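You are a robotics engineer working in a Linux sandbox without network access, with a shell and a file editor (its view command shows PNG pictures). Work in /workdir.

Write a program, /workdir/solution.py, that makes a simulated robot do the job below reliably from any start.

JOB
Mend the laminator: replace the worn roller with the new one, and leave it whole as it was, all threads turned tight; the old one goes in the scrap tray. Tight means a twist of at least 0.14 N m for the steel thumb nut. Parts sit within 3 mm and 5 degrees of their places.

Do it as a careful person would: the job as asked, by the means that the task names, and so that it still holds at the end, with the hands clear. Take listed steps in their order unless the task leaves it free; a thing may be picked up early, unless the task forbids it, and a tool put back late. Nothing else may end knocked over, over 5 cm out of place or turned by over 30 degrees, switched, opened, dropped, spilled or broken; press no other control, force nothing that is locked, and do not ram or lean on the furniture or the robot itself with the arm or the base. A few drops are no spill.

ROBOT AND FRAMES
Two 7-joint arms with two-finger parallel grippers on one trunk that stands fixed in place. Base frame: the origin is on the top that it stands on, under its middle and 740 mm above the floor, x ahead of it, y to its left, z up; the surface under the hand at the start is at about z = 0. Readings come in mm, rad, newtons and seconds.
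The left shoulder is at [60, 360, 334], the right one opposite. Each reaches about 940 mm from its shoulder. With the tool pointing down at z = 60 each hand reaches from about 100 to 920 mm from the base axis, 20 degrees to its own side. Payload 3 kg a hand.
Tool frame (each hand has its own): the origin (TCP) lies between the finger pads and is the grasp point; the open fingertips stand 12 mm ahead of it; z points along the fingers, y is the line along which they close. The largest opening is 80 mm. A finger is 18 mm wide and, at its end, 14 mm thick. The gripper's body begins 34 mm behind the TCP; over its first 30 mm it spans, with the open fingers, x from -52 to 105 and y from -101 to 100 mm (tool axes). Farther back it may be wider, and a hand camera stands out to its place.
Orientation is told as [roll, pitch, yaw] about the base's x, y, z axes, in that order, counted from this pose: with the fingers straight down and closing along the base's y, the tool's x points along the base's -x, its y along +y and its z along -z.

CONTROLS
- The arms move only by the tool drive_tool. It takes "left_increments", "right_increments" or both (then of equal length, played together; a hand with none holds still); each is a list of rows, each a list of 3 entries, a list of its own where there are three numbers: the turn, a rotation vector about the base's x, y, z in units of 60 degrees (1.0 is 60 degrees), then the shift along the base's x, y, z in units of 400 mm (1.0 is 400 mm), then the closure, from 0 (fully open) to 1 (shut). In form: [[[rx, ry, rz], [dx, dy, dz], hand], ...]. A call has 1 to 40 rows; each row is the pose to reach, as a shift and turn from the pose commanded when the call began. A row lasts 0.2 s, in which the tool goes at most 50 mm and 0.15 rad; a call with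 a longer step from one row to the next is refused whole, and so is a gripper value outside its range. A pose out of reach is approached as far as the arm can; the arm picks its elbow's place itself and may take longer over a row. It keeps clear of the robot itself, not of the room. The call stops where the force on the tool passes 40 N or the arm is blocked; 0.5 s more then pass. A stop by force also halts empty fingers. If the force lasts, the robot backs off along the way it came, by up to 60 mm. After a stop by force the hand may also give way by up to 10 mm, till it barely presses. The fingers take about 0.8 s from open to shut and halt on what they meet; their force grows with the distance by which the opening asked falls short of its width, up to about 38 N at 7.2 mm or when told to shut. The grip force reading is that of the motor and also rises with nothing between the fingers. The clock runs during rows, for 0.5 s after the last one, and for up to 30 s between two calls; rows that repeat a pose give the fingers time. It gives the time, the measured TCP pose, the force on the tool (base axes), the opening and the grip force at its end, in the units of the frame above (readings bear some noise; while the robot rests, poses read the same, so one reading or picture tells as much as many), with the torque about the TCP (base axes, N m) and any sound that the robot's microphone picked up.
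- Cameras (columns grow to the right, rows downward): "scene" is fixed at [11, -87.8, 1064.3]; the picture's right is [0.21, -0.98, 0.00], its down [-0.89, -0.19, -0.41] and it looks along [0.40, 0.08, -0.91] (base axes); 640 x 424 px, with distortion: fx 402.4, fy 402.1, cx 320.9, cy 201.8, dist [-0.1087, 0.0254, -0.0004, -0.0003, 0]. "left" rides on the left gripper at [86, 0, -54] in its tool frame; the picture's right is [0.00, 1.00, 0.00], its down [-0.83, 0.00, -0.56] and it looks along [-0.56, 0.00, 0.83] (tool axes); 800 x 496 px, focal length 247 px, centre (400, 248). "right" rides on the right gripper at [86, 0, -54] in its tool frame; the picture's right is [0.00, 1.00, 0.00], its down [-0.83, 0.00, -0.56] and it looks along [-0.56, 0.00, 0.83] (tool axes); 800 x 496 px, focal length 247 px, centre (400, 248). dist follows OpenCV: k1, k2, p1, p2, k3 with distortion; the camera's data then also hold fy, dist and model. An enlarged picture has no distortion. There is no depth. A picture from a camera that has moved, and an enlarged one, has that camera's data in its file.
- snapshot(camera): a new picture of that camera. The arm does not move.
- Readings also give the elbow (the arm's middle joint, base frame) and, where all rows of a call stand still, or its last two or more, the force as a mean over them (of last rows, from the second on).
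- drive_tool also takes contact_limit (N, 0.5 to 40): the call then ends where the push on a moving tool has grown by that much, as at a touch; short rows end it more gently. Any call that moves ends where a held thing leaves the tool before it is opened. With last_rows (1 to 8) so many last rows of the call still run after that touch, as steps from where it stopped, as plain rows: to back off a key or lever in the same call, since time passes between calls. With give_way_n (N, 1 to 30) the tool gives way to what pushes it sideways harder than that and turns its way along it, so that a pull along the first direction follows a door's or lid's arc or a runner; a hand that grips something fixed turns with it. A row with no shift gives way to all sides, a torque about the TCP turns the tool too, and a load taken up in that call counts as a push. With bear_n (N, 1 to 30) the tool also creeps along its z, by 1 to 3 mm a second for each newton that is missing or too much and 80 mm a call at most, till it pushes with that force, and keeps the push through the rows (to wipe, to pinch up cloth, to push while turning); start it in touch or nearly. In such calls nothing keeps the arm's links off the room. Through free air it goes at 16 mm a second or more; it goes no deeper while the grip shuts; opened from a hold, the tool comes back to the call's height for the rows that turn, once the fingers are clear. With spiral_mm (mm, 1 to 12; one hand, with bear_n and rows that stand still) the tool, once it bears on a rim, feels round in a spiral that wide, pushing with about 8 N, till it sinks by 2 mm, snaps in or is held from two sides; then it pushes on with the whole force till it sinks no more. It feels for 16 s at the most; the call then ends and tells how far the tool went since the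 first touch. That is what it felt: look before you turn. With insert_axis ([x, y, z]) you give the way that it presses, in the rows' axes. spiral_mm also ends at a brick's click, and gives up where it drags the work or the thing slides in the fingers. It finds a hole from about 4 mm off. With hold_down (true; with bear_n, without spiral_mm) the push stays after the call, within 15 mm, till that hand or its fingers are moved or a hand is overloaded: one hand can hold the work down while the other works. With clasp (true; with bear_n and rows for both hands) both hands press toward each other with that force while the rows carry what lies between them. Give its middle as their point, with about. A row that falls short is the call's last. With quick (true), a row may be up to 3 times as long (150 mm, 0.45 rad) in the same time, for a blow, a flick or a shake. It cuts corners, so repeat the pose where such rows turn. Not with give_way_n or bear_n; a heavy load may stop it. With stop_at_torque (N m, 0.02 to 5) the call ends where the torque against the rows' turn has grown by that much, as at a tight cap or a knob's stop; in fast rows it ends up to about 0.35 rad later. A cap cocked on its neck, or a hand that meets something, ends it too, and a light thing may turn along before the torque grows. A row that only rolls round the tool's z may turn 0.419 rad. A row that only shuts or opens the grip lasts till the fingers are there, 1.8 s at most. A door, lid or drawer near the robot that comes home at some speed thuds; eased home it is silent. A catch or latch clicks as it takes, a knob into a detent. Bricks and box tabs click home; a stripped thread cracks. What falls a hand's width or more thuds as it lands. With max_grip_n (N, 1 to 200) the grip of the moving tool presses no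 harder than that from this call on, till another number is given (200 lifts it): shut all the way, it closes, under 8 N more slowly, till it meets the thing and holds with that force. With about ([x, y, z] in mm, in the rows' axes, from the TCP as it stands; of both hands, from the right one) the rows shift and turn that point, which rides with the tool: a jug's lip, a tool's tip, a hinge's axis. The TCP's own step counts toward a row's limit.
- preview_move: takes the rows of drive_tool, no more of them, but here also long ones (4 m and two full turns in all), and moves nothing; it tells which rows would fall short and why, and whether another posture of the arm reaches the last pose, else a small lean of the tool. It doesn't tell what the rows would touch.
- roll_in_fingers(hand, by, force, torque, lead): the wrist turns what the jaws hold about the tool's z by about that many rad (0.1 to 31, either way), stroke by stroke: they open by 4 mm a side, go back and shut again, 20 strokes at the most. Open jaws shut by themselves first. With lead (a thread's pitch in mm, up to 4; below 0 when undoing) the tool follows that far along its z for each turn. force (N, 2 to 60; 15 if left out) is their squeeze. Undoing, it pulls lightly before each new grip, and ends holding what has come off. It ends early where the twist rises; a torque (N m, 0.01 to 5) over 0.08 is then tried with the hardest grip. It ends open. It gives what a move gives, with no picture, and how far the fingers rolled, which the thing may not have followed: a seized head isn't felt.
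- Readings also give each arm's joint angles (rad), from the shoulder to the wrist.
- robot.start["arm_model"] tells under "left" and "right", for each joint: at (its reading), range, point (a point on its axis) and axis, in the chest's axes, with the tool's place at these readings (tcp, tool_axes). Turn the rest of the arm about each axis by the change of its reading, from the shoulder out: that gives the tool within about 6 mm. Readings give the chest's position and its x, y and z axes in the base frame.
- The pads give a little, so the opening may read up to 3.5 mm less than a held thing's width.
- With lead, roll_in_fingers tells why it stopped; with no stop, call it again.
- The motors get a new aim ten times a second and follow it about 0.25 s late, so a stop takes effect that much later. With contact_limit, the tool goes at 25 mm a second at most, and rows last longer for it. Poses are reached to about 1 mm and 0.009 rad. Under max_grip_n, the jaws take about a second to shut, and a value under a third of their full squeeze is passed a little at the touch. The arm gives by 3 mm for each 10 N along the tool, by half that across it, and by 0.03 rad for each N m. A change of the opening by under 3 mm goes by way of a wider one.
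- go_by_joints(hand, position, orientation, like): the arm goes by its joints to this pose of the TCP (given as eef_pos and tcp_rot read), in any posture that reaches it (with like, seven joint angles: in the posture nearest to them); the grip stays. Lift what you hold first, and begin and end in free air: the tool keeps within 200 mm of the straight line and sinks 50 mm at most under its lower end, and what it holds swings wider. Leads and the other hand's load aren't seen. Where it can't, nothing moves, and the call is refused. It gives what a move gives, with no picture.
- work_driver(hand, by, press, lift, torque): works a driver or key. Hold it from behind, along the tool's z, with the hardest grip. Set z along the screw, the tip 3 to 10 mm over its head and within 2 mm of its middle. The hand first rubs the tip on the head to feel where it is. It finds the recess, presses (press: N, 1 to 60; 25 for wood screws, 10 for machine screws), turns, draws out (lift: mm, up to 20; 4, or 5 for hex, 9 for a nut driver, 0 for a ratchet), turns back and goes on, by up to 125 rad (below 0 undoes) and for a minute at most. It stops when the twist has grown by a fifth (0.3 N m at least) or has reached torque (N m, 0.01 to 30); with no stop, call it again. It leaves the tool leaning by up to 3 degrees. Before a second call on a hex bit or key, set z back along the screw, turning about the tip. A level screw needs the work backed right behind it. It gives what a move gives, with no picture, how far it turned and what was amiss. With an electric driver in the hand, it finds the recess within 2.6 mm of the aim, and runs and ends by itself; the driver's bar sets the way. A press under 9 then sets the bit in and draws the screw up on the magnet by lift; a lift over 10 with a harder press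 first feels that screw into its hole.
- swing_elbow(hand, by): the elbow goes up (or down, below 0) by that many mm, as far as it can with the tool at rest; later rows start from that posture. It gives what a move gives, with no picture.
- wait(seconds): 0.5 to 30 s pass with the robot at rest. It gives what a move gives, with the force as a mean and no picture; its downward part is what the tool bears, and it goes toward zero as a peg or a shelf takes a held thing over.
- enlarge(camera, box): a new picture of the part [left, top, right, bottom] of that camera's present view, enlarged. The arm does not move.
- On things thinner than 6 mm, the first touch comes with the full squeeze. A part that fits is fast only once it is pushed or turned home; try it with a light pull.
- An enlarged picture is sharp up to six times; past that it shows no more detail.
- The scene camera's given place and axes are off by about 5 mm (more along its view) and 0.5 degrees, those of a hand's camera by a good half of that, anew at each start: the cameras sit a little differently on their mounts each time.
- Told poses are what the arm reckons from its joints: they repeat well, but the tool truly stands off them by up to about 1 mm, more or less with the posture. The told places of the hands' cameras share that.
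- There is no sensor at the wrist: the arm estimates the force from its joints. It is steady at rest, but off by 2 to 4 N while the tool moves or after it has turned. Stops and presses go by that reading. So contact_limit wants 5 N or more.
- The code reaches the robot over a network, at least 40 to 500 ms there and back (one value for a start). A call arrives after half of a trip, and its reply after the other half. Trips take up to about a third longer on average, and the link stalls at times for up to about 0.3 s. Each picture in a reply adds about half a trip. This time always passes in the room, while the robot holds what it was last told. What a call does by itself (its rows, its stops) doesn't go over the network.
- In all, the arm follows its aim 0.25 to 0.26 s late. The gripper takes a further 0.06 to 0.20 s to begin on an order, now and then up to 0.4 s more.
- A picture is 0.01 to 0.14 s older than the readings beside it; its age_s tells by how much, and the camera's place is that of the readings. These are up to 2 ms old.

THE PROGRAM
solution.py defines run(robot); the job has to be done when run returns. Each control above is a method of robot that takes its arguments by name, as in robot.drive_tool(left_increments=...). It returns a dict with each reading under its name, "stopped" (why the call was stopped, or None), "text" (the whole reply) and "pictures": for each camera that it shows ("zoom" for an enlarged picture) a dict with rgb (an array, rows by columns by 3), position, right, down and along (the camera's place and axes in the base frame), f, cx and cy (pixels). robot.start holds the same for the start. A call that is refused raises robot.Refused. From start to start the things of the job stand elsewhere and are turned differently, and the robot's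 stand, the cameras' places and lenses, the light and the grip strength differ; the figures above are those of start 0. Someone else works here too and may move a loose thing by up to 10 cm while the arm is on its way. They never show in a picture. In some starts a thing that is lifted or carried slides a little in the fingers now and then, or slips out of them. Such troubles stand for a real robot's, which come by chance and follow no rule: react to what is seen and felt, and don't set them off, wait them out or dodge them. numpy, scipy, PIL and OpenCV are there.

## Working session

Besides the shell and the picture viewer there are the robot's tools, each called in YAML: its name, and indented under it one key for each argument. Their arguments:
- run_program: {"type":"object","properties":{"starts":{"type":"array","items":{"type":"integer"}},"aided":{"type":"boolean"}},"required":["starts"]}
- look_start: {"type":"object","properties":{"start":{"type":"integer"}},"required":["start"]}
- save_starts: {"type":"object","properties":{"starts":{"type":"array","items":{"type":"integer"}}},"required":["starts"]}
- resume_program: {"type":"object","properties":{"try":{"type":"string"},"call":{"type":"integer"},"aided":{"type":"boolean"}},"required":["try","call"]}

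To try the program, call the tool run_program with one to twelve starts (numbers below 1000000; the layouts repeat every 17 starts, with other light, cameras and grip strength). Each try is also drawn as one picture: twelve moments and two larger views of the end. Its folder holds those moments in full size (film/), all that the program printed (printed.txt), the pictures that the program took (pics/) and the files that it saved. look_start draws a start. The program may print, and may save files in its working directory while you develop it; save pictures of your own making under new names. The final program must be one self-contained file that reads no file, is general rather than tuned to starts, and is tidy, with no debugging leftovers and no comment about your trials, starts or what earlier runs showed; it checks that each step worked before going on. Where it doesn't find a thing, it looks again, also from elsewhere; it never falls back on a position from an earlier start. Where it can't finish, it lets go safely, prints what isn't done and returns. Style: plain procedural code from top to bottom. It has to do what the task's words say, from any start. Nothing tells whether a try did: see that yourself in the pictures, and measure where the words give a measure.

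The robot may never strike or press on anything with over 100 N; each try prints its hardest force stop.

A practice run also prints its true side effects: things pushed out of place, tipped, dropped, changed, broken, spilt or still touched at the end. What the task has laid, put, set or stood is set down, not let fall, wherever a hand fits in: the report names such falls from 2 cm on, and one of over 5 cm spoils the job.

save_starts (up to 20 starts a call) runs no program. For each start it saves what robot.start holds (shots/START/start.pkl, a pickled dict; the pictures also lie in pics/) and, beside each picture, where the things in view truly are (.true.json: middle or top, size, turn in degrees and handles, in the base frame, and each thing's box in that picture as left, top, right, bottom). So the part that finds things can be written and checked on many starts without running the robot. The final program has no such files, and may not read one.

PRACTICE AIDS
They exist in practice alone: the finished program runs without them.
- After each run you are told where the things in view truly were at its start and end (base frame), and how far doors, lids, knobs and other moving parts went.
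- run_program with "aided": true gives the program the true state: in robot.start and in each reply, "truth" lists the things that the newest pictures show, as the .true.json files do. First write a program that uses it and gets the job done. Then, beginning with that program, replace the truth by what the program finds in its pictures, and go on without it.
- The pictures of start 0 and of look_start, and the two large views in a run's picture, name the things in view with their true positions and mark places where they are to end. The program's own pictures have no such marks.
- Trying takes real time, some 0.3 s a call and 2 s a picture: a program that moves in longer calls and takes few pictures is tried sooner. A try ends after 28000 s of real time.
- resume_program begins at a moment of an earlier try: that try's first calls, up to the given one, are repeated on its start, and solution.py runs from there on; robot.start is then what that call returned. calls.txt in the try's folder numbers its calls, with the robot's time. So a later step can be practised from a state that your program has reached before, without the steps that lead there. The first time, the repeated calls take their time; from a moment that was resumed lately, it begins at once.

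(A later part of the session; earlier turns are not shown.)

```bash
cd /workdir; cat t53.py; cat tl.py; cat build.sh; cat src/dbg.py
```

```text
from tl import *
d='runs/036_start132'; state(d,234); t=thing('bar'); print(S['edges'],t['p'],[ (o['name'],o['p'].round()) for o in S['things']])
g,u=grip_goals(t,t['p'],t['R'],False); print(len(g))
for p,R,on,c in g:
    q=postures('left',p,R,400); print(p,c,len(q),clearance('left',q).max(initial=-99))
cs=parked(d,234); v=view_of(cs[0],'left'); im=cs[0]['rgb'][...,::-1].copy()
for P in MAP[(S['heights']>0)&(ndimage.binary_dilation(S['heights']==0))]:
    cv2.circle(im,tuple(project(v,P)[0].astype(int).clip(-999,2000).tolist()),1,(0,0,255),-1)
cv2.imwrite('m.png',cv2.resize(im,None,fx=1.5,fy=1.5))
for dd in sorted(glob.glob('runs/036*')):
    state(dd,int(brings(dd)[0][1])); print(dd[-3:],np.round(S['edges']),end='; ')
import json,glob,pickle,time,sys,os
for f in ('arm','move','see','survey','task','dbg'):
    if os.path.exists(f'src/{f}.py'): exec(open(f'src/{f}.py').read())
from lay import LAY
def load(f):
    c=json.load(open(f[:-4]+'.json')); c={k:(np.array(v) if isinstance(v,list) else v) for k,v in c.items()}
    c['rgb']=cv2.imread(f)[...,::-1].copy(); return c
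def sample(c,P):
    u=proj(c,P).astype(np.float32)
    return cv2.remap(c['rgb'],u[...,0],u[...,1],cv2.INTER_LINEAR)
def survey_pics(d):
    return [load(sorted(glob.glob(f'{d}/pics/*_{h}.png'))[1]) for h in HANDS]
def start_of(d): return int(d.split('start')[-1])
def setup(d):
    read_arms(pickle.load(open(f'shots/{start_of(d)%17}/start.pkl','rb')))
    vs=[]
    for h,c in zip(HANDS,survey_pics(d)):
        S[h]['bench_tones']=np.zeros(3,np.float32); v=view_of(c,h)
        near=MAP[(MAP_X[:,0]>150)&(MAP_X[:,0]<450)][:,np.abs(MAP_Y[0])<450]
        S[h]['bench_tones']=np.median(tones_at(v,project(v,near)[0]),(0,1)).astype(np.float32)
        vs.append(view_of(c,h))
    return vs
def draw(c,v,parts,p,R,im=None):
    im=c['rgb'][...,::-1].copy() if im is None else im
    for k,t in parts:
        for u in outline(v,k,p,R)[1]: cv2.circle(im,tuple(int(round(a*16)) for a in u),14,(0,255,0),-1,cv2.LINE_AA,4)
    return im
def yaw_err(R,y): return (np.degrees(heading(R[:,0]))-y+90)%180-90

CAM_AX=np.array([[0,1,0],[-0.8277,0,-0.5612],[-0.5612,0,0.8277]]).T
def view_of(c,h,w=80):
    R=np.array([c['right'],c['down'],c['along']]).T@np.linalg.inv(CAM_AX)
    S[h].update(R=R,p=c['position']-R@[86,0,-54],width=w)
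    return as_view(c,h)
def show(c,v,things=(),sc=1):
    im=c['rgb'][...,::-1].copy()
    cs,_=cv2.findContours(v['open'],cv2.RETR_LIST,cv2.CHAIN_APPROX_NONE); cv2.drawContours(im,cs,-1,(0,0,255),1)
    im=cv2.resize(im,None,fx=sc,fy=sc,interpolation=cv2.INTER_CUBIC)
    for parts,p,R in things:
        for u in visible_outlines(v,parts,p,R)[1]: cv2.circle(im,tuple(int(round(((a+.5)*sc-.5)*16)) for a in u),14,(0,255,0),-1,cv2.LINE_AA,4)
    return im
import re
def events(d,*keys):
    """(picture file, hand, width, log line) for log lines that start with one of keys"""
    out=[]; last=None
    files=pics(d)
    n=-1
    for l in open(d+'/log.txt'):
        if l.startswith('pic '):
            n+=1; a=l.split(); last=(files[n],a[2],float(a[4]) if a[4]!='None' else 80)
            assert a[2] in files[n]
        elif l.startswith(keys): out.append(last+(l.strip(),))
    return out
def nums(s): return np.array([float(x) for x in re.findall(r'-?\d+\.?\d*(?:e-?\d+)?',s)])
def restore(d):
    read_arms(pickle.load(open(f'shots/{start_of(d)%17}/start.pkl','rb')))
    L=[l for l in open(d+'/log.txt') if l.startswith('MOUNT')]
    if L:
        for l in L:
            h,v=l.split(None,2)[1:]; v=json.loads(v); S[h].update(mount=A(*v[0]),bench_tones=np.array(v[1],np.float32),frame=dict(kind=MACHINE,p=A(*v[2]),R=np.array(v[3])))
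        return
    cache=d+'/cal.pkl'
    if not os.path.exists(cache):
        vs=setup(d); P=A(*LAY[start_of(d)%17]['pressure bar'][0]); S['frame']=dict(kind=MACHINE,p=P,R=rot_z(-np.pi/2)); o={}
        for h in HANDS:
            views=[view_of(load(f),h) for f in sorted(glob.glob(f'{d}/pics/*_{h}.png'))[3:7]]
            m,fr,n=fit_mount(views,np.array([nut_pixels(v) for v in views])); o[h]=dict(mount=m,frame=dict(p=fr['p'],R=fr['R']),bench_tones=S[h]['bench_tones'])
        pickle.dump(o,open(cache,'wb'))
    for h,v in pickle.load(open(cache,'rb')).items(): S[h].update(v)
def log(*a): pass
def state(d,n):
    S.clear(); undump(open(f'{d}/state_{n:03d}.bin','rb').read())
def thing(name): return next(t for t in S['things'] if t['name'].startswith(name))
def pics(d): return sorted((f for f in glob.glob(d+'/pics/*.png') if not os.path.basename(f).startswith('000')),key=lambda f:int(os.path.basename(f).split('_')[0]))
def brings(d): return [l.split() for l in open(d+'/log.txt') if l.startswith('BRING')]
def parked(d,n):
    """the two parked pictures that follow BRING n"""
    k=0
    for l in open(d+'/log.txt'):
        k+=l.startswith('pic ')
        if l.startswith('BRING %d '%n): return [load(f) for f in pics(d)[k:k+2]]
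def state2(d,n):
    """an old state, with fixtures from the true leaflet"""
    state(d,n)
    if 'fixtures' not in S:
        c0,yaw=LAY[start_of(d)%17]['leaflet']; R=rot_z(rad(yaw+90)); map_fixtures((A(*c0)*[1,1,0]-96.5*R[:,0],R))
#!/bin/sh
# dev build with debug helpers
cd /workdir && cat src/arm.py src/move.py src/see.py src/survey.py src/task.py src/dbg.py > solution.py && python3 -c "import solution"
np.set_printoptions(suppress=True, precision=2, linewidth=200)
def log(*a):
    with open('log.txt', 'a') as f: print(*a, file=f)
def short(r, skip='left_'):
    return '; '.join(l for l in r['text'].split('\n') if not l.startswith((skip, 'chest'))).replace('left_','').replace('right_','')
def tr(robot, names=('nut',), cam='scene'):
    out = []
    for t in robot.snapshot(camera=cam).get('truth', []):
        if any(n in t['name'] for n in names): print('   T', t['name'], t.get('centre'), t['yaw'], t.get('tilt'), t.get('foot_top_z')); out.append(t)
    return out
def proj(c, P):
    d = np.asarray(P, float) - c['position']
    z = d @ c['along']
    return np.stack([c['cx'] + c['f'] * (d @ c['right']) / z, c['cy'] + c['f'] * (d @ c['down']) / z], -1)
def shot(robot, h, *zz):
    c = robot.snapshot(camera=h)['pictures'][h]
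    for P, rad in zz:
        u = proj(c, P); r = rad * c['f'] / np.linalg.norm(np.array(P) - c['position'])
        box = [int(max(0, u[0] - r)), int(max(0, u[1] - r * .62)), int(min(c['rgb'].shape[1], u[0] + r)), int(min(c['rgb'].shape[0], u[1] + r * .62))]
        try: robot.enlarge(camera=h, box=box)
        except robot.Refused as e: print(e)
A = lambda *a: np.array(a, float)
rad = np.radians
TRUTH = {}
def fmt(t): return '%s %s y%s t%s z%s' % (t['name'][:6], [round(a) for a in t.get('centre', t.get('top'))], t['yaw'], t.get('tilt'), t.get('foot_top_z'))
def truth_of(name):
    key = 'nut' if 'nut' in name else {'tray': 'scrap', 'new roller': 'roller', 'bar': 'pressure'}.get(name, name)
    return '|T ' + '; '.join(fmt(t) for t in TRUTH.get('last', []) if (key in t['name'] if key == 'nut' else t['name'].startswith(key)))
def truth_now(robot):
    return '|T ' + '; '.join(fmt(t) for t in robot.snapshot(camera='scene').get('truth', []) if 'leaf' not in t['name']) if 'last' in TRUTH else ''
class spy:
    def __init__(self, robot): self.r, self.n = robot, 0
    def __getattr__(self, k):
        f = getattr(self.r, k)
        if k in ('start', 'Refused'): return f
        def g(**a):
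            try: r = f(**a)
            except self.r.Refused as e:
                self.why = str(e); self.n += 1; raise
            self.n += 1
            if k == 'enlarge': log('pic', self.n, 'zoom', 'w', None, a['camera'])
            if k == 'snapshot':
                if 'truth' in r: TRUTH['last'] = r['truth']
                log('pic', self.n, a['camera'], 'w', r.get(a['camera'] + '_width'))
            for kk, v in r.items():
                if 'sound' in kk and v: log('SOUND', self.n, v)
            return r
        return g

KINDS = dict(NUT=NUT, RIM=NUTS[1], HEAD=NUTS[2], BAR=BAR, ROLLER=ROLLER, WORN=WORN, TRAY=TRAY, MACHINE=MACHINE)
import pickle as _pk, io as _io, zlib as _zl, base64 as _b64
class _P(_pk.Pickler):
    def persistent_id(self, o): return next((k for k, v in KINDS.items() if v is o), None)
class _U(_pk.Unpickler):
    def persistent_load(self, k): return KINDS[k]
def dump(robot, thing, target):
    b = _io.BytesIO(); _P(b).dump({k: v for k, v in S.items() if k != 'room'})
    open('state_%03d.bin' % robot.n, 'wb').write(_zl.compress(b.getvalue()))
    log('BRING', robot.n, thing['name'], target); log('MEM', __import__('resource').getrusage(0).ru_maxrss // 1000); CHAOS['step'] = (thing['name'], target)
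def undump(blob):
    S.update(_U(_io.BytesIO(_zl.decompress(blob))).load())
    S['frame'] = S['left']['frame']; S['room'] = distances(S['heights'])

CHAOS = dict(p=0.0, done=set(), rng=None)
def chaos(robot, hand, stage):
    arm = S[hand]
    if not CHAOS['p'] or arm['holds'] is None: return
    if CHAOS['rng'] is None: CHAOS['rng'] = np.random.default_rng(int(robot.start['pictures']['scene']['rgb'].sum()))
    rng = CHAOS['rng']
    if CHAOS.get('step') in CHAOS['done'] or rng.random() > CHAOS['p'] * dict(lift=0.2, top=0.5, over=0.8)[stage]: return
    CHAOS['done'].add(CHAOS.get('step'))
    a = rng.uniform(0, 2 * np.pi)
    d = A(0, 0, rng.uniform(20, 45)) if stage == 'lift' else A(np.cos(a), np.sin(a), 0) * rng.uniform(10, 90)
    spin = 0 if stage == 'lift' else rng.uniform(-0.4, 0.4)
    w = 1 - (arm['width'] + 12) / 80
    rows = [[[0, 0, spin * k / 6], (d * k / 6 / 400).tolist(), 1 if k < 2 else w] for k in range(1, 7)]
    note(robot.drive_tool(**{hand + '_increments': rows}))
    note(robot.wait(seconds=1))
    glide(robot, hand, arm['p'] + 15 * UP)
    jaws(robot, hand, 0)
    log('CHAOS', stage, arm['holds']['name'], arm['p'], arm['width'])
    raise Trouble('CHAOS %s %s' % (stage, arm['holds']['name']))
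```

```bash
cd /workdir; cat src/arm.py src/move.py
```

```text
from itertools import chain, product

import cv2
import numpy as np
from scipy import ndimage
from scipy.optimize import least_squares
from scipy.sparse import csr_matrix
from scipy.sparse.csgraph import dijkstra
from scipy.spatial import cKDTree
from scipy.spatial.distance import cdist
from scipy.spatial.transform import Rotation as Rot

HANDS = ('left', 'right')
UP = np.array([0.0, 0.0, 1.0])
DOWN = np.diag([-1.0, 1.0, -1.0])
RNG = np.random.default_rng(1)

# The arm's links (mm); balls that cover the forearm [share of its length, shift to the side, radius], and balls
# that cover the hand [x, y, z, radius] in its tool frame.
UPPER = np.array([82.5, 0.0, 316.0])
FORE = np.array([-82.5, 0.0, 384.0])
HAND = np.array([-88.0, 0.0, 207.0])
ARM_BALLS = np.array([[0, 0, 75], [0.25, 0, 65], [0.5, 20, 60], [0.75, 75, 52], [1, 80, 60], [1, 0, 62]])
HAND_BALLS = np.array([[0, 0, -240, 48], [0, 0, -180, 50], [0, 0, -120, 50], [-20, 0, -64, 32], [-42, 0, -52, 12],
                       [45, 0, -64, 30], [84, 0, -58, 24], [0, 36, -64, 33], [0, -36, -64, 33], [0, 76, -62, 32],
                       [0, -76, -62, 32], [0, 74, -88, 31], [0, -74, -88, 31], [0, 46, -6, 18], [0, -46, -6, 18]], float)
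JOINT_WEIGHT = np.array([1, 1, 1, 1, 0.8, 0.8, 0.4])

# The map of the bench: cells of CELL mm, rows along x and columns along y. Loose things are about LOW mm high.
CELL, LOW = 8.0, 32.0
MAP_X, MAP_Y = np.meshgrid(np.arange(-120, 900, CELL), np.arange(-1000, 900, CELL), indexing='ij')
MAP = np.stack([MAP_X, MAP_Y, 0 * MAP_X], -1)

# All that is known so far: the arms' state, the map and where the things are.
S = {}


class Trouble(Exception):
    """A step did not work."""


# ---------------------------------------------------------------- geometry and the arms

def rot_y(a):
    c, s, o = np.cos(a), np.sin(a), np.zeros_like(a, float)
    return np.moveaxis(np.array([[c, o, s], [o, o + 1, o], [-s, o, c]]), (0, 1), (-2, -1))


def rot_z(a):
    c, s, o = np.cos(a), np.sin(a), np.zeros_like(a, float)
    return np.moveaxis(np.array([[c, -s, o], [s, c, o], [o, o, o + 1]]), (0, 1), (-2, -1))


def turn(vector):
    return Rot.from_rotvec(vector).as_matrix()


def turn_of(R):
    return Rot.from_matrix(R).as_rotvec()


def norm(v):
    return np.linalg.norm(v, axis=-1)


def heading(v):
    return np.arctan2(v[1], v[0])


def level(R):
    return rot_z(heading(R[:, 0]))


def tool_axes(yaw, lean=0.0, tilt=0.0):
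    """The tool pointing down, its camera on the side opposite to yaw and raised by lean, and tilted sideways."""
    return rot_z(yaw) @ turn([tilt, 0, 0]) @ DOWN @ rot_y(lean)


def gap_to_segment(points, a, b):
    t = np.clip(((points - a) * (b - a)).sum(-1) / (((b - a) ** 2).sum(-1) + 1e-9), 0, 1)
    return norm(points - a - t[..., None] * (b - a))


def note(reply):
    """Keep the arms' readings from a reply."""
    for hand in HANDS:
        if hand + '_eef_pos' in reply:
            S[hand].update(p=np.array(reply[hand + '_eef_pos'], float), q=np.array(reply[hand + '_joint angles'], float),
                           R=Rot.from_euler('xyz', reply[hand + '_tcp_rot']).as_matrix() @ DOWN,
                           width=reply[hand + '_width'],
                           force=np.array(reply.get(hand + '_mean force', reply[hand + '_ft_force']), float))
    return reply


def read_arms(start):
    for hand, model in start['arm_model'].items():
        side = np.sign(model['axis'][0][2])
        S[hand] = dict(shoulder=np.add(start['chest position'], model['point'][0]), range=np.array(model['range']).T,
                       signs=np.array([side, 1, side, 1, side, 1, side]), closure=0.0, holds=None,
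                       mount=np.zeros(6), bench_tones=np.zeros(3, np.float32))
    note(start)


def forward(hand, q):
    """TCP, tool axes, elbow, wrist and the side to which the forearm bulges, for joint angles q."""
    a = np.moveaxis(q * S[hand]['signs'], -1, 0)
    R3 = rot_z(a[0]) @ rot_y(a[1]) @ rot_z(a[2])
    R4 = R3 @ rot_y(a[3])
    R6 = R4 @ rot_z(a[4]) @ rot_y(a[5])
    elbow = S[hand]['shoulder'] + R3 @ UPPER
    wrist = elbow + R4 @ FORE
    return wrist + R6 @ HAND, R6 @ rot_z(a[6]), elbow, wrist, R6[..., 1] * S[hand]['signs'][0]


def postures(hand, p, R, n=800):
    """Joint angles that reach a pose (or n poses), tried at n angles of the last joint."""
    arm = S[hand]
    a7 = np.linspace(*arm['range'][:, 6], n) * arm['signs'][6]
    swivel, flip = np.resize([1, 1, -1, -1], n), np.resize([1, -1], n)
    R6 = R @ rot_z(-a7)
    d = p - R6 @ HAND - arm['shoulder']
    lu, lf = norm(UPPER), norm(FORE)
    with np.errstate(invalid='ignore'):
        a4 = (np.arccos((norm(d) ** 2 - lu ** 2 - lf ** 2) / (2 * lu * lf))
              + np.arcsin(UPPER[0] / lu) - np.arcsin(FORE[0] / lf))
        v = rot_y(-a4) @ UPPER + FORE
        dx, dz = (d * R6[:, :, 0]).sum(1), (d * R6[:, :, 2]).sum(1)
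        a6 = np.arctan2(-dx, dz) + swivel * np.arccos(v[:, 2] / np.hypot(dx, dz))
    R5 = R6 @ rot_y(-a6)
    e = np.einsum('nij,ni->nj', R5, d) * np.sign(v[:, :1])
    a5 = -np.arctan2(e[:, 1], e[:, 0])
    R3 = R5 @ rot_z(-a5) @ rot_y(-a4)
    a1 = np.arctan2(flip * R3[:, 1, 2], flip * R3[:, 0, 2])
    a2 = flip * np.arccos(np.clip(R3[:, 2, 2], -1, 1))
    a3 = np.arctan2(flip * R3[:, 2, 1], -flip * R3[:, 2, 0])
    q = np.stack([a1, a2, a3, a4, a5, (a6 + 2) % (2 * np.pi) - 2, a7], 1) * arm['signs']
    return q[((q > arm['range'][0]) & (q < arm['range'][1])).all(1)]


# ---------------------------------------------------------------- planning and moving

def distances(heights):
    """From heights over the map, the distance to the nearest obstacle everywhere above it."""
    return CELL * ndimage.distance_transform_edt((np.arange(0, 800, CELL) > heights[..., None]) | (heights[..., None] == 0))


def read_map(values, points):
    cells = np.moveaxis(points - MAP[0, 0], -1, 0)[:values.ndim] / CELL
    return ndimage.map_coordinates(values, cells, order=1, mode='nearest')


def balls(hand, q):
    """Middles and radii of balls that cover the arm, its hand and its load, from the elbow on."""
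    p, R, elbow, wrist, side = forward(hand, q)
    own = HAND_BALLS if S[hand]['holds'] is None else np.r_[HAND_BALLS, S[hand]['load']]
    forearm = elbow[:, None] + ARM_BALLS[:, :2] @ np.stack([wrist - elbow, side], 1)
    middles = np.concatenate([forearm, p[:, None] + own[:, :3] @ R.transpose(0, 2, 1)], 1)
    return middles, np.r_[ARM_BALLS[:, 2], own[:, 3]]


def stand(hand, q):
    """Rods (two ends and a radius) that cover an arm's column and shoulder, with the margin that the robot keeps."""
    shoulder, axle = S[hand]['shoulder'], 65 * rot_z(q[:, 0] * S[hand]['signs'][0])[:, None, :, 1]
    return [(shoulder * [1, 1, 0], shoulder - 100 * UP, 97), (shoulder - axle, shoulder + axle, 66)]


def robot_gap(hand, q, middles, radii):
    """Least distance from these balls to the robot's stand, its camera post and the other arm."""
    other = HANDS[hand == 'left']
    theirs, their_radii = balls(other, S[other]['q'][None])
    rods = stand(hand, q) + stand(other, S[other]['q'][None])
    rods += [(S[other]['shoulder'], theirs[0, 0], 80), (0 * UP, np.array([-20, 0, 1000.0]), 30)]
    fixed = np.min([gap_to_segment(middles[:, 2:], a, b) - r for a, b, r in rods], 0) - radii[2:]
    moving = (cdist(middles.reshape(-1, 3), theirs[0]) - their_radii).min(1).reshape(len(q), len(radii)) - radii - 10
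    return np.minimum(fixed.min(1), moving.min(1))


def clearance(hand, q):
    if len(q) > 2000:
        return np.concatenate([clearance(hand, q[k:k + 2000]) for k in range(0, len(q), 2000)])
    middles, radii = balls(hand, q)
    room = np.minimum(read_map(S['room'], middles), middles[..., 2] - LOW) - radii
    return np.minimum(room.min(1), robot_gap(hand, q, middles, radii))


def awkwardness(hand, q):
    """A cost for postures near a joint's end or the robot itself, twisted, or with a low or wide elbow."""
    arm = S[hand]
    spare = np.minimum(q - arm['range'][0], arm['range'][1] - q)
    middles, radii = balls(hand, q)
    elbow = middles[:, 0]
    return (np.maximum(0, 1 - spare / [0.5, 0.4, 0.5, 0.25, 0.4, 0.3, 0.6]) ** 2 @ [4, 4, 4, 30, 4, 4, 6]
            + (np.maximum(0, 50 - robot_gap(hand, q, middles, radii)) / 25) ** 2 + 0.3 * q[:, 2] ** 2 + 0.4 * q[:, 4] ** 2
            + (np.maximum(0, 560 - elbow[:, 2]) / 80) ** 2
            + (np.maximum(0, np.abs(elbow[:, 1]) - abs(arm['shoulder'][1]) - 100) / 50) ** 2)


def straight_is_clear(hand, qa, qb):
    """Whether all joints can go evenly from qa to qb, with the tool near a straight line and about upright."""
    q = np.linspace(qa, qb, 9 + int(np.abs(qb - qa).max() / 0.05))
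    p, R = forward(hand, q)[:2]
    gap = clearance(hand, q)
    return (gap.min() > min(22, gap[0], gap[-1]) - 2 and R[:, 2, 2].max() < max(-0.88, R[0, 2, 2], R[-1, 2, 2]) + 0.02
            and gap_to_segment(p, p[0], p[-1]).max() < 80 and p[:, 2].min() > min(p[0, 2], p[-1, 2]) - 20)


def roomy(hand, q):
    """Which postures may be passed on the way: clear of everything, and with the tool about upright."""
    return (clearance(hand, q) > 24) & (forward(hand, q)[1][:, 2, 2] < -0.88)


def goal_postures(hand, goals):
    """Postures for goals (place, axes, place to go on to or None, cost), with their costs and goal numbers."""
    found = [np.zeros((0, 9))]
    for k, (p, R, onward, extra) in enumerate(goals):
        if extra > 60:
            continue
        q = postures(hand, p, R, 400)
        q = q[(q[:, 3] < 2.89) & (clearance(hand, q) > 4)]
        cost = awkwardness(hand, q) + extra
        if onward is not None:
            then = postures(hand, onward, R, 400)
            step = cdist(q * JOINT_WEIGHT, then * JOINT_WEIGHT, 'sqeuclidean')
            gap = (read_map(S['room'], balls(hand, then)[0][:, :len(ARM_BALLS)]) - ARM_BALLS[:, 2]).min(1)
            cost += (8 * step + awkwardness(hand, then) + (np.maximum(0, 35 - gap) / 5) ** 2).min(1, initial=np.inf)
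        found.append(np.c_[q, cost, np.full(len(q), k)][cost < min(60, cost.min(initial=60) + 6)])
    found = np.concatenate(found)
    return found[:, :7], found[:, 7], found[:, 8].astype(int)


def least_cost(hand, goals):
    return goal_postures(hand, goals)[1].min(initial=np.inf)


def way_points(hand, ends):
    """Random roomy postures round the present one and the ends, some of them close to the present one."""
    here, n = S[hand]['q'], 30000
    places = np.r_[S[hand]['p'][None], forward(hand, ends)[0]]
    p = RNG.uniform(places.min(0) - [130, 160, 0], places.max(0) + [160, 160, 90], (n, 3))
    q = postures(hand, p, turn(RNG.normal(0, 0.14, (n, 3))) @ tool_axes(RNG.uniform(-np.pi, np.pi, n)), n)
    q = q[(q[:, 3] < 2.85) & roomy(hand, q)]
    q = np.r_[here[None], q[awkwardness(hand, q) < 9]]
    close = here + RNG.uniform(0, 0.3, (1000, 1)) * (q[RNG.integers(len(q), size=1000)] - here)
    return q, close[roomy(hand, close)][:100]


def nearest_links(nodes, among, count):
    """Pairs of numbers that join each node to its nearest ones among some of them."""
    near = cKDTree(nodes[among] * JOINT_WEIGHT).query(nodes * JOINT_WEIGHT, np.arange(min(count, len(among))) + 1)[1]
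    return np.c_[np.repeat(np.arange(len(nodes)), near.shape[1]), among[near.ravel()]]


def find_way(hand, ends, end_costs):
    """The cheapest clear chain of postures from the present one to one of the ends, and that end's number."""
    spread, close = way_points(hand, ends)
    nodes = np.r_[spread, close, ends]
    first_end, numbers = len(nodes) - len(ends), np.arange(len(nodes))
    links = np.r_[nearest_links(nodes, numbers[:len(spread)], 24), nearest_links(nodes[:first_end], numbers[:first_end], 8),
                  np.c_[np.zeros(len(nodes) - len(spread), int), numbers[len(spread):]]]
    a, b = np.unique(np.sort(links, 1), axis=0).T
    toll, places = 1 + 0.2 * np.minimum(awkwardness(hand, nodes), 9), forward(hand, nodes)[0]
    length = 0.1 + norm((nodes[a] - nodes[b]) * JOINT_WEIGHT) * (toll[a] + toll[b]) / 2 + norm(places[a] - places[b]) / 300
    usable, tried = np.ones(len(a), bool), set()
    for count in range(800):
        if count in (40, 80, 120):
            share, gaps = {40: 0.5, 80: 0.75, 120: 0.25}[count], np.minimum(clearance(hand, nodes), 22) - 2
            between = nodes[a[usable]] * (1 - share) + nodes[b[usable]] * share
            usable[usable] = clearance(hand, between) > np.minimum(gaps[a], gaps[b])[usable]
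        graph = csr_matrix((length[usable], (a[usable], b[usable])), (len(nodes),) * 2)
        far, before = dijkstra(graph, directed=False, indices=0, return_predecessors=True)
        total = 0.5 * far[first_end:] + end_costs
        if not np.isfinite(total.min()):
            break
        path = [first_end + total.argmin()]
        while path[0]:
            path.insert(0, before[path[0]])
        clear = True
        for i, j in {(min(pair), max(pair)) for pair in zip(path, path[1:])} - tried:
            tried.add((i, j))
            if not straight_is_clear(hand, nodes[i], nodes[j]):
                usable[(a == i) & (b == j)] = clear = False
        if clear:
            log('WAY', hand, len(spread), len(close), len(ends), len(a), count)  # DEBUG
            return list(nodes[path[1:]]), path[-1] - first_end
    log('NOWAY', hand, len(spread), len(close), len(ends), len(a), count)  # DEBUG
    return [], None


def hops_along(hand, path):
    """Cut the path's needless corners, draw the others in, then divide it into short hops."""
    corners = [S[hand]['q']]
    while path:
        k = next((k for k in range(len(path) - 1, 0, -1) if straight_is_clear(hand, corners[-1], path[k])), 0)
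        corners, path = corners + [path[k]], path[k + 1:]
    for share in (0.8, 0.5, 0.5, 0.25, 0.25):
        for k in range(1, len(corners) - 1):
            a, b = corners[k - 1], corners[k + 1]
            line = np.linspace(a, b, 21)
            q = corners[k] + share * (line[norm((line - corners[k]) * JOINT_WEIGHT).argmin()] - corners[k])
            if roomy(hand, q[None])[0] and straight_is_clear(hand, a, q) and straight_is_clear(hand, q, b):
                corners[k] = q
    return [q for a, b in zip(corners, corners[1:])
            for q in np.linspace(a, b, 2 + int(np.abs((b - a) * JOINT_WEIGHT).max() / 0.55))[1:]]


def travel(robot, hand, goals):
    """Go through free air to the best of several goals; gives the number of the one reached."""
    ends, costs, numbers = goal_postures(hand, goals)
    for _ in range(5 if len(ends) else 0):
        few = np.argsort(costs + RNG.uniform(0, 3, len(costs)))[:600]
        path, end = find_way(hand, ends[few], costs[few])
        hops, refusals = hops_along(hand, path), 0
        while hops and refusals < 3:
            p, R = forward(hand, hops[0])[:2]
            try:
                reply = note(robot.go_by_joints(hand=hand, position=p.tolist(), like=hops[0].tolist(),
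                                                orientation=Rot.from_matrix(R @ DOWN).as_euler('xyz').tolist()))
            except robot.Refused:
                log('REFUSED', hand, S[hand]['q'], hops[0], robot.why)  # DEBUG
                refusals += 1
                hops.insert(0, (S[hand]['q'] + hops[0]) / 2)
                continue
            log('hop', hand, p, hops[0], 'dq %.2f' % np.abs(S[hand]['q'] - hops[0]).max(), reply['stopped'], reply['clock'])  # DEBUG
            if reply['stopped']:
                raise Trouble('the %s arm was stopped on its way: %s' % (hand, reply['stopped']))
            hops.pop(0)
            if not hops:
                return numbers[few[end]]
        costs[numbers == numbers[few[end]] if path else few] += 10
    raise Trouble('the %s arm found no clear way' % hand)


def glide(robot, hand, p=None, R=None, step=25.0, **options):
    """Go straight to a pose in rows of at most step mm; what is left out stays as it is."""
    arm = S[hand]
    shift = np.zeros(3) if p is None else p - arm['p']
    spin = np.zeros(3) if R is None else turn_of(R @ arm['R'].T)
    n = int(min(40, max(1, np.ceil(norm(shift) / step), np.ceil(norm(spin) / 0.12))))
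    rows = [[(spin * k / n / (np.pi / 3)).tolist(), (shift * k / n / 400).tolist(), arm['closure']] for k in range(1, n + 1)]
    reply = note(robot.drive_tool(**{hand + '_increments': rows}, **options))
    log('glide', hand, p, '->', arm['p'], 'F', arm['force'], 'w', arm['width'], arm['q'], options, reply['stopped'], [v for k, v in reply.items() if 'reach' in k], reply['clock'])  # DEBUG
    return reply


def jaws(robot, hand, width, **options):
    S[hand]['closure'] = float(np.clip(1 - width / 80, 0, 1))
    return glide(robot, hand, **options)
```

```bash
cd /workdir; sed -n 1,300p src/task.py
```

```text
# ---------------------------------------------------------------- grips and places

def seat_pose(hand, thing):
    frame = S[hand]['frame']
    return frame['p'] + frame['R'] @ thing['seat'], frame['R']


def hover_over(p):
    """The place from which the tool goes straight down to p: low over open bench, high near tall things."""
    low = p[2] < 40 and read_map(S['room'], np.array([[p[0], p[1], 60]]))[0] > 115
    return np.array([p[0], p[1], p[2] + 72 if low else 174])


def room_round(thing, points):
    """Distance from points to the nearest thing other than this one; of the tray, only the walls count."""
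    gaps = []
    for box in S['fixtures'] + [other for other in S['things'] if other is not thing and other['p'] is not None]:
        out = np.abs((points - box['p']) @ box['R']) - np.divide(box['kind']['size'], 2)
        gaps.append(np.hypot(norm(out.clip(0)), out[..., :2].max(-1).clip(None, 0) * (box['kind'] is TRAY)))
    return np.min(gaps, 0)


def cramp(thing, p, R, opening):
    """A cost for the hand's body, or fingers that far apart, coming near other things with the tool at p."""
    fingers = [[0, side * (opening / 2 + y), z, r] for y, z, r in ((7, 3, 9), (17, -20, 15)) for side in (-1, 1)]
    own = np.r_[HAND_BALLS[:-2], fingers]
    gaps = room_round(thing, p[..., None, :] + own[:, :3] @ R.T) - own[:, 3]
    body, fingers = gaps[..., :-4].min(-1), gaps[..., -4:].min(-1)
    return np.where(body < 0, np.inf, 0.04 * (18 - body).clip(0) ** 2 + (0.4 * (8 - fingers).clip(0) ** 2).clip(0, 40))


def goal_over(thing, p, R, cost):
    """The goal from which the tool goes down to a pose at the thing; places where it was blocked before cost more."""
    if thing['seat'] is None or norm(p - S['frame']['p'] - S['frame']['R'] @ thing['seat']) > 22:
        cost = cost + cramp(thing, p, R, thing['kind']['opening'])
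    return hover_over(p), R, p, cost + grudge(p, R)


def grudge(p, R):
    return sum(5 + 10 * (R[:, 2] @ axes[:, 2] > 0.98 and abs(R[:, 1] @ axes[:, 1]) > 0.96)
               for place, axes in S['blocked'] if norm(p - place) < 12)


def grip_pose(p, R, grip):
    shift, height, lean, tilt = grip
    return p + R @ turn([tilt, 0, 0]) @ [-shift, 0, height], R @ tool_axes(0, lean, tilt)


def grip_goals(thing, p, R, any_grip):
    """Goals over a thing lying at this pose from which it can be gripped, and for each its turn and its grip."""
    kind, goals, used = thing['kind'], [], []
    for grip in [kind['grip']] + any_grip * kind['other_grips']:
        oddness = np.abs(np.subtract(grip, kind['grip'])) @ [0.08, 0, 8, 0] + 10 * ('quarters' in kind and grip != kind['grip'])
        turns = 12 if 'quarters' in kind and grip != kind['grip'] else kind['turns']
        for yaw in 2 * np.pi * np.arange(turns) / turns:
            tcp, axes = grip_pose(p, R @ rot_z(yaw), grip)
            askew = kind is NUTS[1] and 3 * abs(np.sin(yaw)) + 9 * abs(np.sin(2 * yaw))
            goal = goal_over(thing, tcp, axes, oddness + askew + 14 * abs(axes[2, 1]))
            if goal[3] < (55 if any_grip else 25):
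                goals.append(goal)
                used.append((yaw, grip))
    return goals, used


def plain_cost(hand, thing, poses):
    return least_cost(hand, [goal for p, R, *_ in poses for goal in grip_goals(thing, p, R, False)[0]])


def drag_goals(thing):
    """Goals from which shut fingertips can press on a thing and draw it to a roomier place, and the shifts to there."""
    length, width, height = thing['kind']['size']
    spine = np.outer(np.unique(np.linspace(-1, 1, 5) * max(0, length / 2 - 15)), thing['R'][:, 0])
    shifts = np.concatenate([far * rot_z(np.arange(36) * np.pi / 18)[:, :, 0] for far in (40, 80, 120, 170, 230)])
    ways = np.linspace(0, 1, 12)[:, None, None] * shifts
    gaps = room_round(thing, thing['p'] + spine + ways[:, :, None]).min(2)
    ends = thing['p'] + shifts
    costs = norm(shifts) / 60 + ((120 - room_round(thing, ends)).clip(0) / 25) ** 2
    costs[(gaps.min(0) < min(gaps[0, 0], width / 2) - 2) | (read_map(1.0 * S['bench'], ends) < 1)] = np.inf
    best, found = np.argsort(costs)[:30], []
    for offset in spine:
        astray = (0.06 * norm(offset) - 0.04 * shifts[best] @ offset / norm(shifts[best]))
        for yaw, lean in product(np.arange(24) * np.pi / 12, (-0.5, -0.25, 0, 0.25, 0.5, 0.75)):
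            R = S['frame']['R'] @ tool_axes(yaw, lean)
            p = thing['p'] + offset + height / 2 * UP - R @ [-9 * np.sign(lean), 0, 12]
            if cramp(thing, p, R, 0) < 30:
                total = costs[best] + astray + 4 * abs(lean) + grudge(p, R) + cramp(thing, p + ways[::2, best], R, 0).max(0)
                found.append(((hover_over(p), R, p, total.min()), shifts[best[total.argmin()]]))
    found = sorted(found, key=lambda f: f[0][3])[:100]
    return [goal for goal, _ in found], [shift for _, shift in found]


def free_poses(thing, start, hands):
    """Poses with costs for the thing on bare bench, near start and in easy reach of these hands."""
    kind = thing['kind']
    half = max(kind['size']) / 2 - 15
    free = S['bare'] & S['bench'] & (MAP_X > 90) & (S['heights'] == 0)
    for other in [S['frame']] + [other for other in lying() if other is not thing]:
        free &= gap_to(other, MAP) > 0
    space = CELL * ndimage.distance_transform_edt(free)
    reach = [norm((MAP - S[hand]['shoulder'])[..., :2]) for hand in hands]
    base = norm((MAP - start)[..., :2]) / 100 + sum((np.maximum(0, np.abs(r - 490) - 110) / 35) ** 2 for r in reach)
    turnings = [rot_z(k * np.pi / 6) for k in range(12 // kind['turns'])]
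    gaps = np.array([read_map(space, MAP + np.linspace(-half, half, 5)[:, None, None, None] * R[:, 0]).min(0) for R in turnings])
    costs, poses = np.where(gaps > 45, base + (np.maximum(0, 120 - gaps) / 25) ** 2, np.inf), []
    while len(poses) < 10 + 7 * len(turnings) and np.isfinite(costs.min()):
        k, i, j = np.unravel_index(costs.argmin(), costs.shape)
        poses.append((MAP[i, j] + kind['size'][2] / 2 * UP, turnings[k], costs[k, i, j]))
        costs[k, norm(MAP - MAP[i, j]) < 70] = np.inf
    return [(p, R, cost - poses[0][2]) for p, R, cost in poses]


def tray_poses():
    p, R = S['tray']['p'] * [1, 1, 0] + 23 * UP, S['tray']['R']
    return [(p + R @ [x, y, 16 * abs(roll)], R @ rot_z(yaw) @ turn([roll, 0, 0]), 0.08 * abs(y) + 5 * abs(roll) + 8 * abs(yaw))
            for y, roll in ((0, 0), (12, 0), (-12, 0), (10, -0.25), (-10, 0.25)) for x in (-17, 17) for yaw in (0, -0.24, 0.24)]


# ---------------------------------------------------------------- taking and putting

def move_to(robot, hand, p, R=None, **options):
    """Glide to a pose, and make sure of having arrived."""
    reply = glide(robot, hand, p, R, **options)
    if 'left the tool' in (reply['stopped'] or '') or norm(S[hand]['p'] - p) > 3.5:
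        raise Trouble('the %s hand fell short: %s' % (hand, reply['stopped']))


def holding(hand, thing):
    least, most = thing['kind']['widths']
    return S[hand]['closure'] == 1 and least < S[hand]['width'] < most


def take_up(hand, thing, p, R):
    """Note that the hand holds the thing, which is at this pose."""
    arm, (length, _, height) = S[hand], thing['kind']['size']
    offset, axes = (p - arm['p']) @ arm['R'], arm['R'].T @ R
    line = offset + np.linspace(-1, 1, 5)[:, None] * (length / 2 - 15) * axes[:, 0]
    arm.update(holds=thing, offset=offset, axes=axes, load=np.c_[line, np.full(5, 9 + height / 2)])
    thing.update(seated=False, p=p, R=level(R))


def look_in_hand(robot, hand):
    """See how the held thing sits in the fingers now; tells whether that worked."""
    arm = S[hand]
    thing, view = arm['holds'], look(robot, hand, past_load=False)
    if arm['width'] < 8:
        raise Trouble('the %s has left the fingers' % thing['name'])
    small, parts = 'quarters' in thing['kind'], thing['kind'].get('held_parts', thing['kind']['parts'])
    for angles in [[0]] if small else [[0], [-0.08, 0.08, -0.17, 0.17]]:
        guesses = [(arm['p'] + arm['R'] @ rot_y(a) @ arm['offset'] - sunk * UP, arm['R'] @ rot_y(a) @ arm['axes'])
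                   for sunk in ((0, 3, 6, 9, -3) if small else (0, 6)) for a in angles]
        p, R, support = best_fit(view, parts, guesses, *((PLUMB, 1) if small else (LOOSE, 6)))
        log('in hand', thing['name'], 'support %.2f' % support, p, 'moved', (p - arm['p']) @ arm['R'] - arm['offset'], np.degrees(turn_of(arm['R'].T @ R @ arm['axes'].T)), truth_of(thing['name']))  # DEBUG
        if support > 0.7 and holding(hand, thing):
            take_up(hand, thing, p, R)
            return True
    return False


def centre_on_stud(robot, hand, nut):
    """Set the open fingers upright round a nut on its stud; gives the nut's height over its seat."""
    p, R = seat_pose(hand, nut)
    seen, _, support = best_fit(look(robot, hand), NUT['parts'], [(p + z * UP, R) for z in (0, 3, 6, 9)], PLUMB, 0.5)
    log('on stud', 'support %.2f' % support, seen - p, S[hand]['p'] - p, truth_of('nut'))  # DEBUG
    if support < 0.65:
        nut['seated'] = False
        raise Trouble('the %s is not on its stud' % nut['name'])
    nut['p'] = np.r_[p[:2], seen[2]]
    S[hand]['closure'] = 1 - NUT['opening'] / 80
    glide(robot, hand, *grip_pose(nut['p'], level(-S[hand]['R']), NUT['grip']))
    return seen[2] - p[2]


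def roll(robot, hand, way, **options):
    """Turn a nut on its stud, down (way 1) or up (-1); gives the reason for stopping early."""
    reply = note(robot.roll_in_fingers(hand=hand, by=31 * way, force=20, lead=1.25 * way, **options))
    log('roll', hand, S[hand]['p'], S[hand]['width'], reply.get('fingers rolled'), reply['stopped'], reply['clock'])  # DEBUG
    return reply['stopped'] or ''


def pull_off(robot, hand):
    """Turn a nut at the end of its thread further back under a light pull; tells whether it came up."""
    arm, p = S[hand], S[hand]['p']
    for _ in range(2):
        glide(robot, hand, p, rot_z(-0.8) @ arm['R'])
        jaws(robot, hand, 0, max_grip_n=200)
        glide(robot, hand, p + 3 * UP, rot_z(0.8) @ arm['R'], contact_limit=15)
        glide(robot, hand, p + 8 * UP, step=4, contact_limit=15)
        if arm['p'][2] > p[2] + 6:
            return True
        jaws(robot, hand, NUT['opening'])
    glide(robot, hand, p)
    return False


def unscrew(robot, hand, nut):
    """Turn a nut up till it is off its thread and in the fingers."""
    centre_on_stud(robot, hand, nut)
    for _ in range(7):
        if 'come off' in roll(robot, hand, -1) or (centre_on_stud(robot, hand, nut) > 7.3 and pull_off(robot, hand)):
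            return
    raise Trouble('the %s does not come off' % nut['name'])


def come_to_grip(robot, hand, thing, any_grip):
    """Bring the open fingers down round a thing, watching that it stays where it is; gives the grip."""
    for _ in range(5):
        if thing['seated']:
            thing['p'], thing['R'] = seat_pose(hand, thing)
        before = dict(thing)
        goals, used = grip_goals(thing, thing['p'], thing['R'], any_grip)
        yaw, grip = used[travel(robot, hand, goals)]
        if not thing['seated'] and not spot(robot, [look(robot, hand)], thing, 130):
            raise Trouble('the %s is not where it was' % thing['name'])
        if thing['kind']['turns'] > 2 and thing['R'][:, 2] @ before['R'][:, 2] > 0.98:
            thing['R'] = before['R']
        if thing['kind'] is before['kind'] and thing['seated'] == before['seated'] and stayed(thing, before):
            break
    else:
        raise Trouble('the %s does not lie still' % thing['name'])
    p, R = grip_pose(thing['p'], thing['R'] @ rot_z(yaw), grip)
    S[hand]['closure'] = 1 - thing['kind']['opening'] / 80
    move_to(robot, hand, hover_over(p), R)
    glide(robot, hand, p, R, step=10, contact_limit=12)
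    if norm(S[hand]['p'] - p) > (3.5 if grip == thing['kind']['grip'] else 5.5):
        S['blocked'] += [] if thing['seated'] else [(p, R)]
        raise Trouble('the fingers did not get down round the %s' % thing['name'])
    if not thing['seated']:
        slack = LEVEL if lies_level(thing) else LOOSE
        seen, _, support = fit(look(robot, hand), thing['kind']['parts'], thing['p'], thing['R'], slack, 6)
        log('at grip', thing['name'], 'support %.2f' % support, seen, seen - thing['p'], truth_of(thing['name']))  # DEBUG
        if support < 0.45 or norm(seen - thing['p']) > 5:
            raise Trouble('the %s is not between the fingers' % thing['name'])
    return grip


def stayed(thing, before):
    return norm(thing['p'] - before['p']) < 10 and thing['R'][:, 0] @ before['R'][:, 0] > 0.995


def pick_up(robot, hand, thing, any_grip):
    """Take a thing and lift it; tells whether that was with its plain grip."""
    arm = S[hand]
    grip = come_to_grip(robot, hand, thing, any_grip)
    offset = (thing['p'] - arm['p']) @ arm['R'] * [1, 0, 1]
    axes = tool_axes(0, *grip[2:]).T if thing['kind']['turns'] > 2 else arm['R'].T @ thing['R']
    if thing['kind'] is NUT and thing['seated']:
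        unscrew(robot, hand, thing)
    jaws(robot, hand, 0, max_grip_n=200)
    if not holding(hand, thing):
        raise Trouble('the fingers did not get the %s' % thing['name'])
    top = hover_over(arm['p'])
    move_to(robot, hand, arm['p'] + 8 * UP, step=4, contact_limit=15)
    take_up(hand, thing, arm['p'] + arm['R'] @ offset, arm['R'] @ axes)
    chaos(robot, hand, 'lift')  # DEBUG
    move_to(robot, hand, top, step=8)
    chaos(robot, hand, 'top')  # DEBUG
    return grip == thing['kind']['grip']


def drag(robot, hand, thing, goals, shifts):
    """Press lightly on a thing with shut fingertips, and draw it over the bench."""
    arm, before = S[hand], dict(thing)
    k = travel(robot, hand, goals)
    if not spot(robot, [look(robot, hand)], thing, 130) or norm(thing['p'] - before['p']) > 15:
        raise Trouble('the %s is not where it was' % thing['name'])
    p, R = goals[k][2] + thing['p'] - before['p'], goals[k][1]
    S['blocked'].append((p, R))
    arm['closure'] = 0.98
    move_to(robot, hand, hover_over(p), R)
    move_to(robot, hand, p + 14 * UP, R, step=10, contact_limit=10)
    if not glide(robot, hand, p - 8 * UP, R, step=2, contact_limit=6)['stopped']:
        raise Trouble('the fingertips did not meet the %s' % thing['name'])
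    glide(robot, hand, arm['p'] - 2.5 * UP)
    glide(robot, hand, arm['p'] + shifts[k], step=4, contact_limit=20)
    thing['p'] = thing['p'] + (arm['p'] - p) * [1, 1, 0]
    rise(robot, hand)


def tool_for(hand, p, R):
    """The tool's pose that gives the held thing this pose."""
    axes = R @ S[hand]['axes'].T
    return p - axes @ S[hand]['offset'], axes


def carry_over(robot, hand, poses, reversing=0):
    """Carry the held thing over one of these poses with costs, turned any way that looks the same; gives the one chosen."""
    thing = S[hand]['holds']
    turns = thing['kind']['turns']
    poses = [(p, R @ rot_z(2 * np.pi * k / turns), cost + reversing * k) for p, R, cost in poses for k in range(turns)]
    goals = [goal_over(thing, *tool_for(hand, p, R), cost) for p, R, cost in poses]
    chosen = poses[travel(robot, hand, goals)][:2]
    chaos(robot, hand, 'over')  # DEBUG
    return chosen


def release(robot, hand, p, R):
    """Open the fingers round a thing that now rests at this pose."""
    thing = S[hand]['holds']
```

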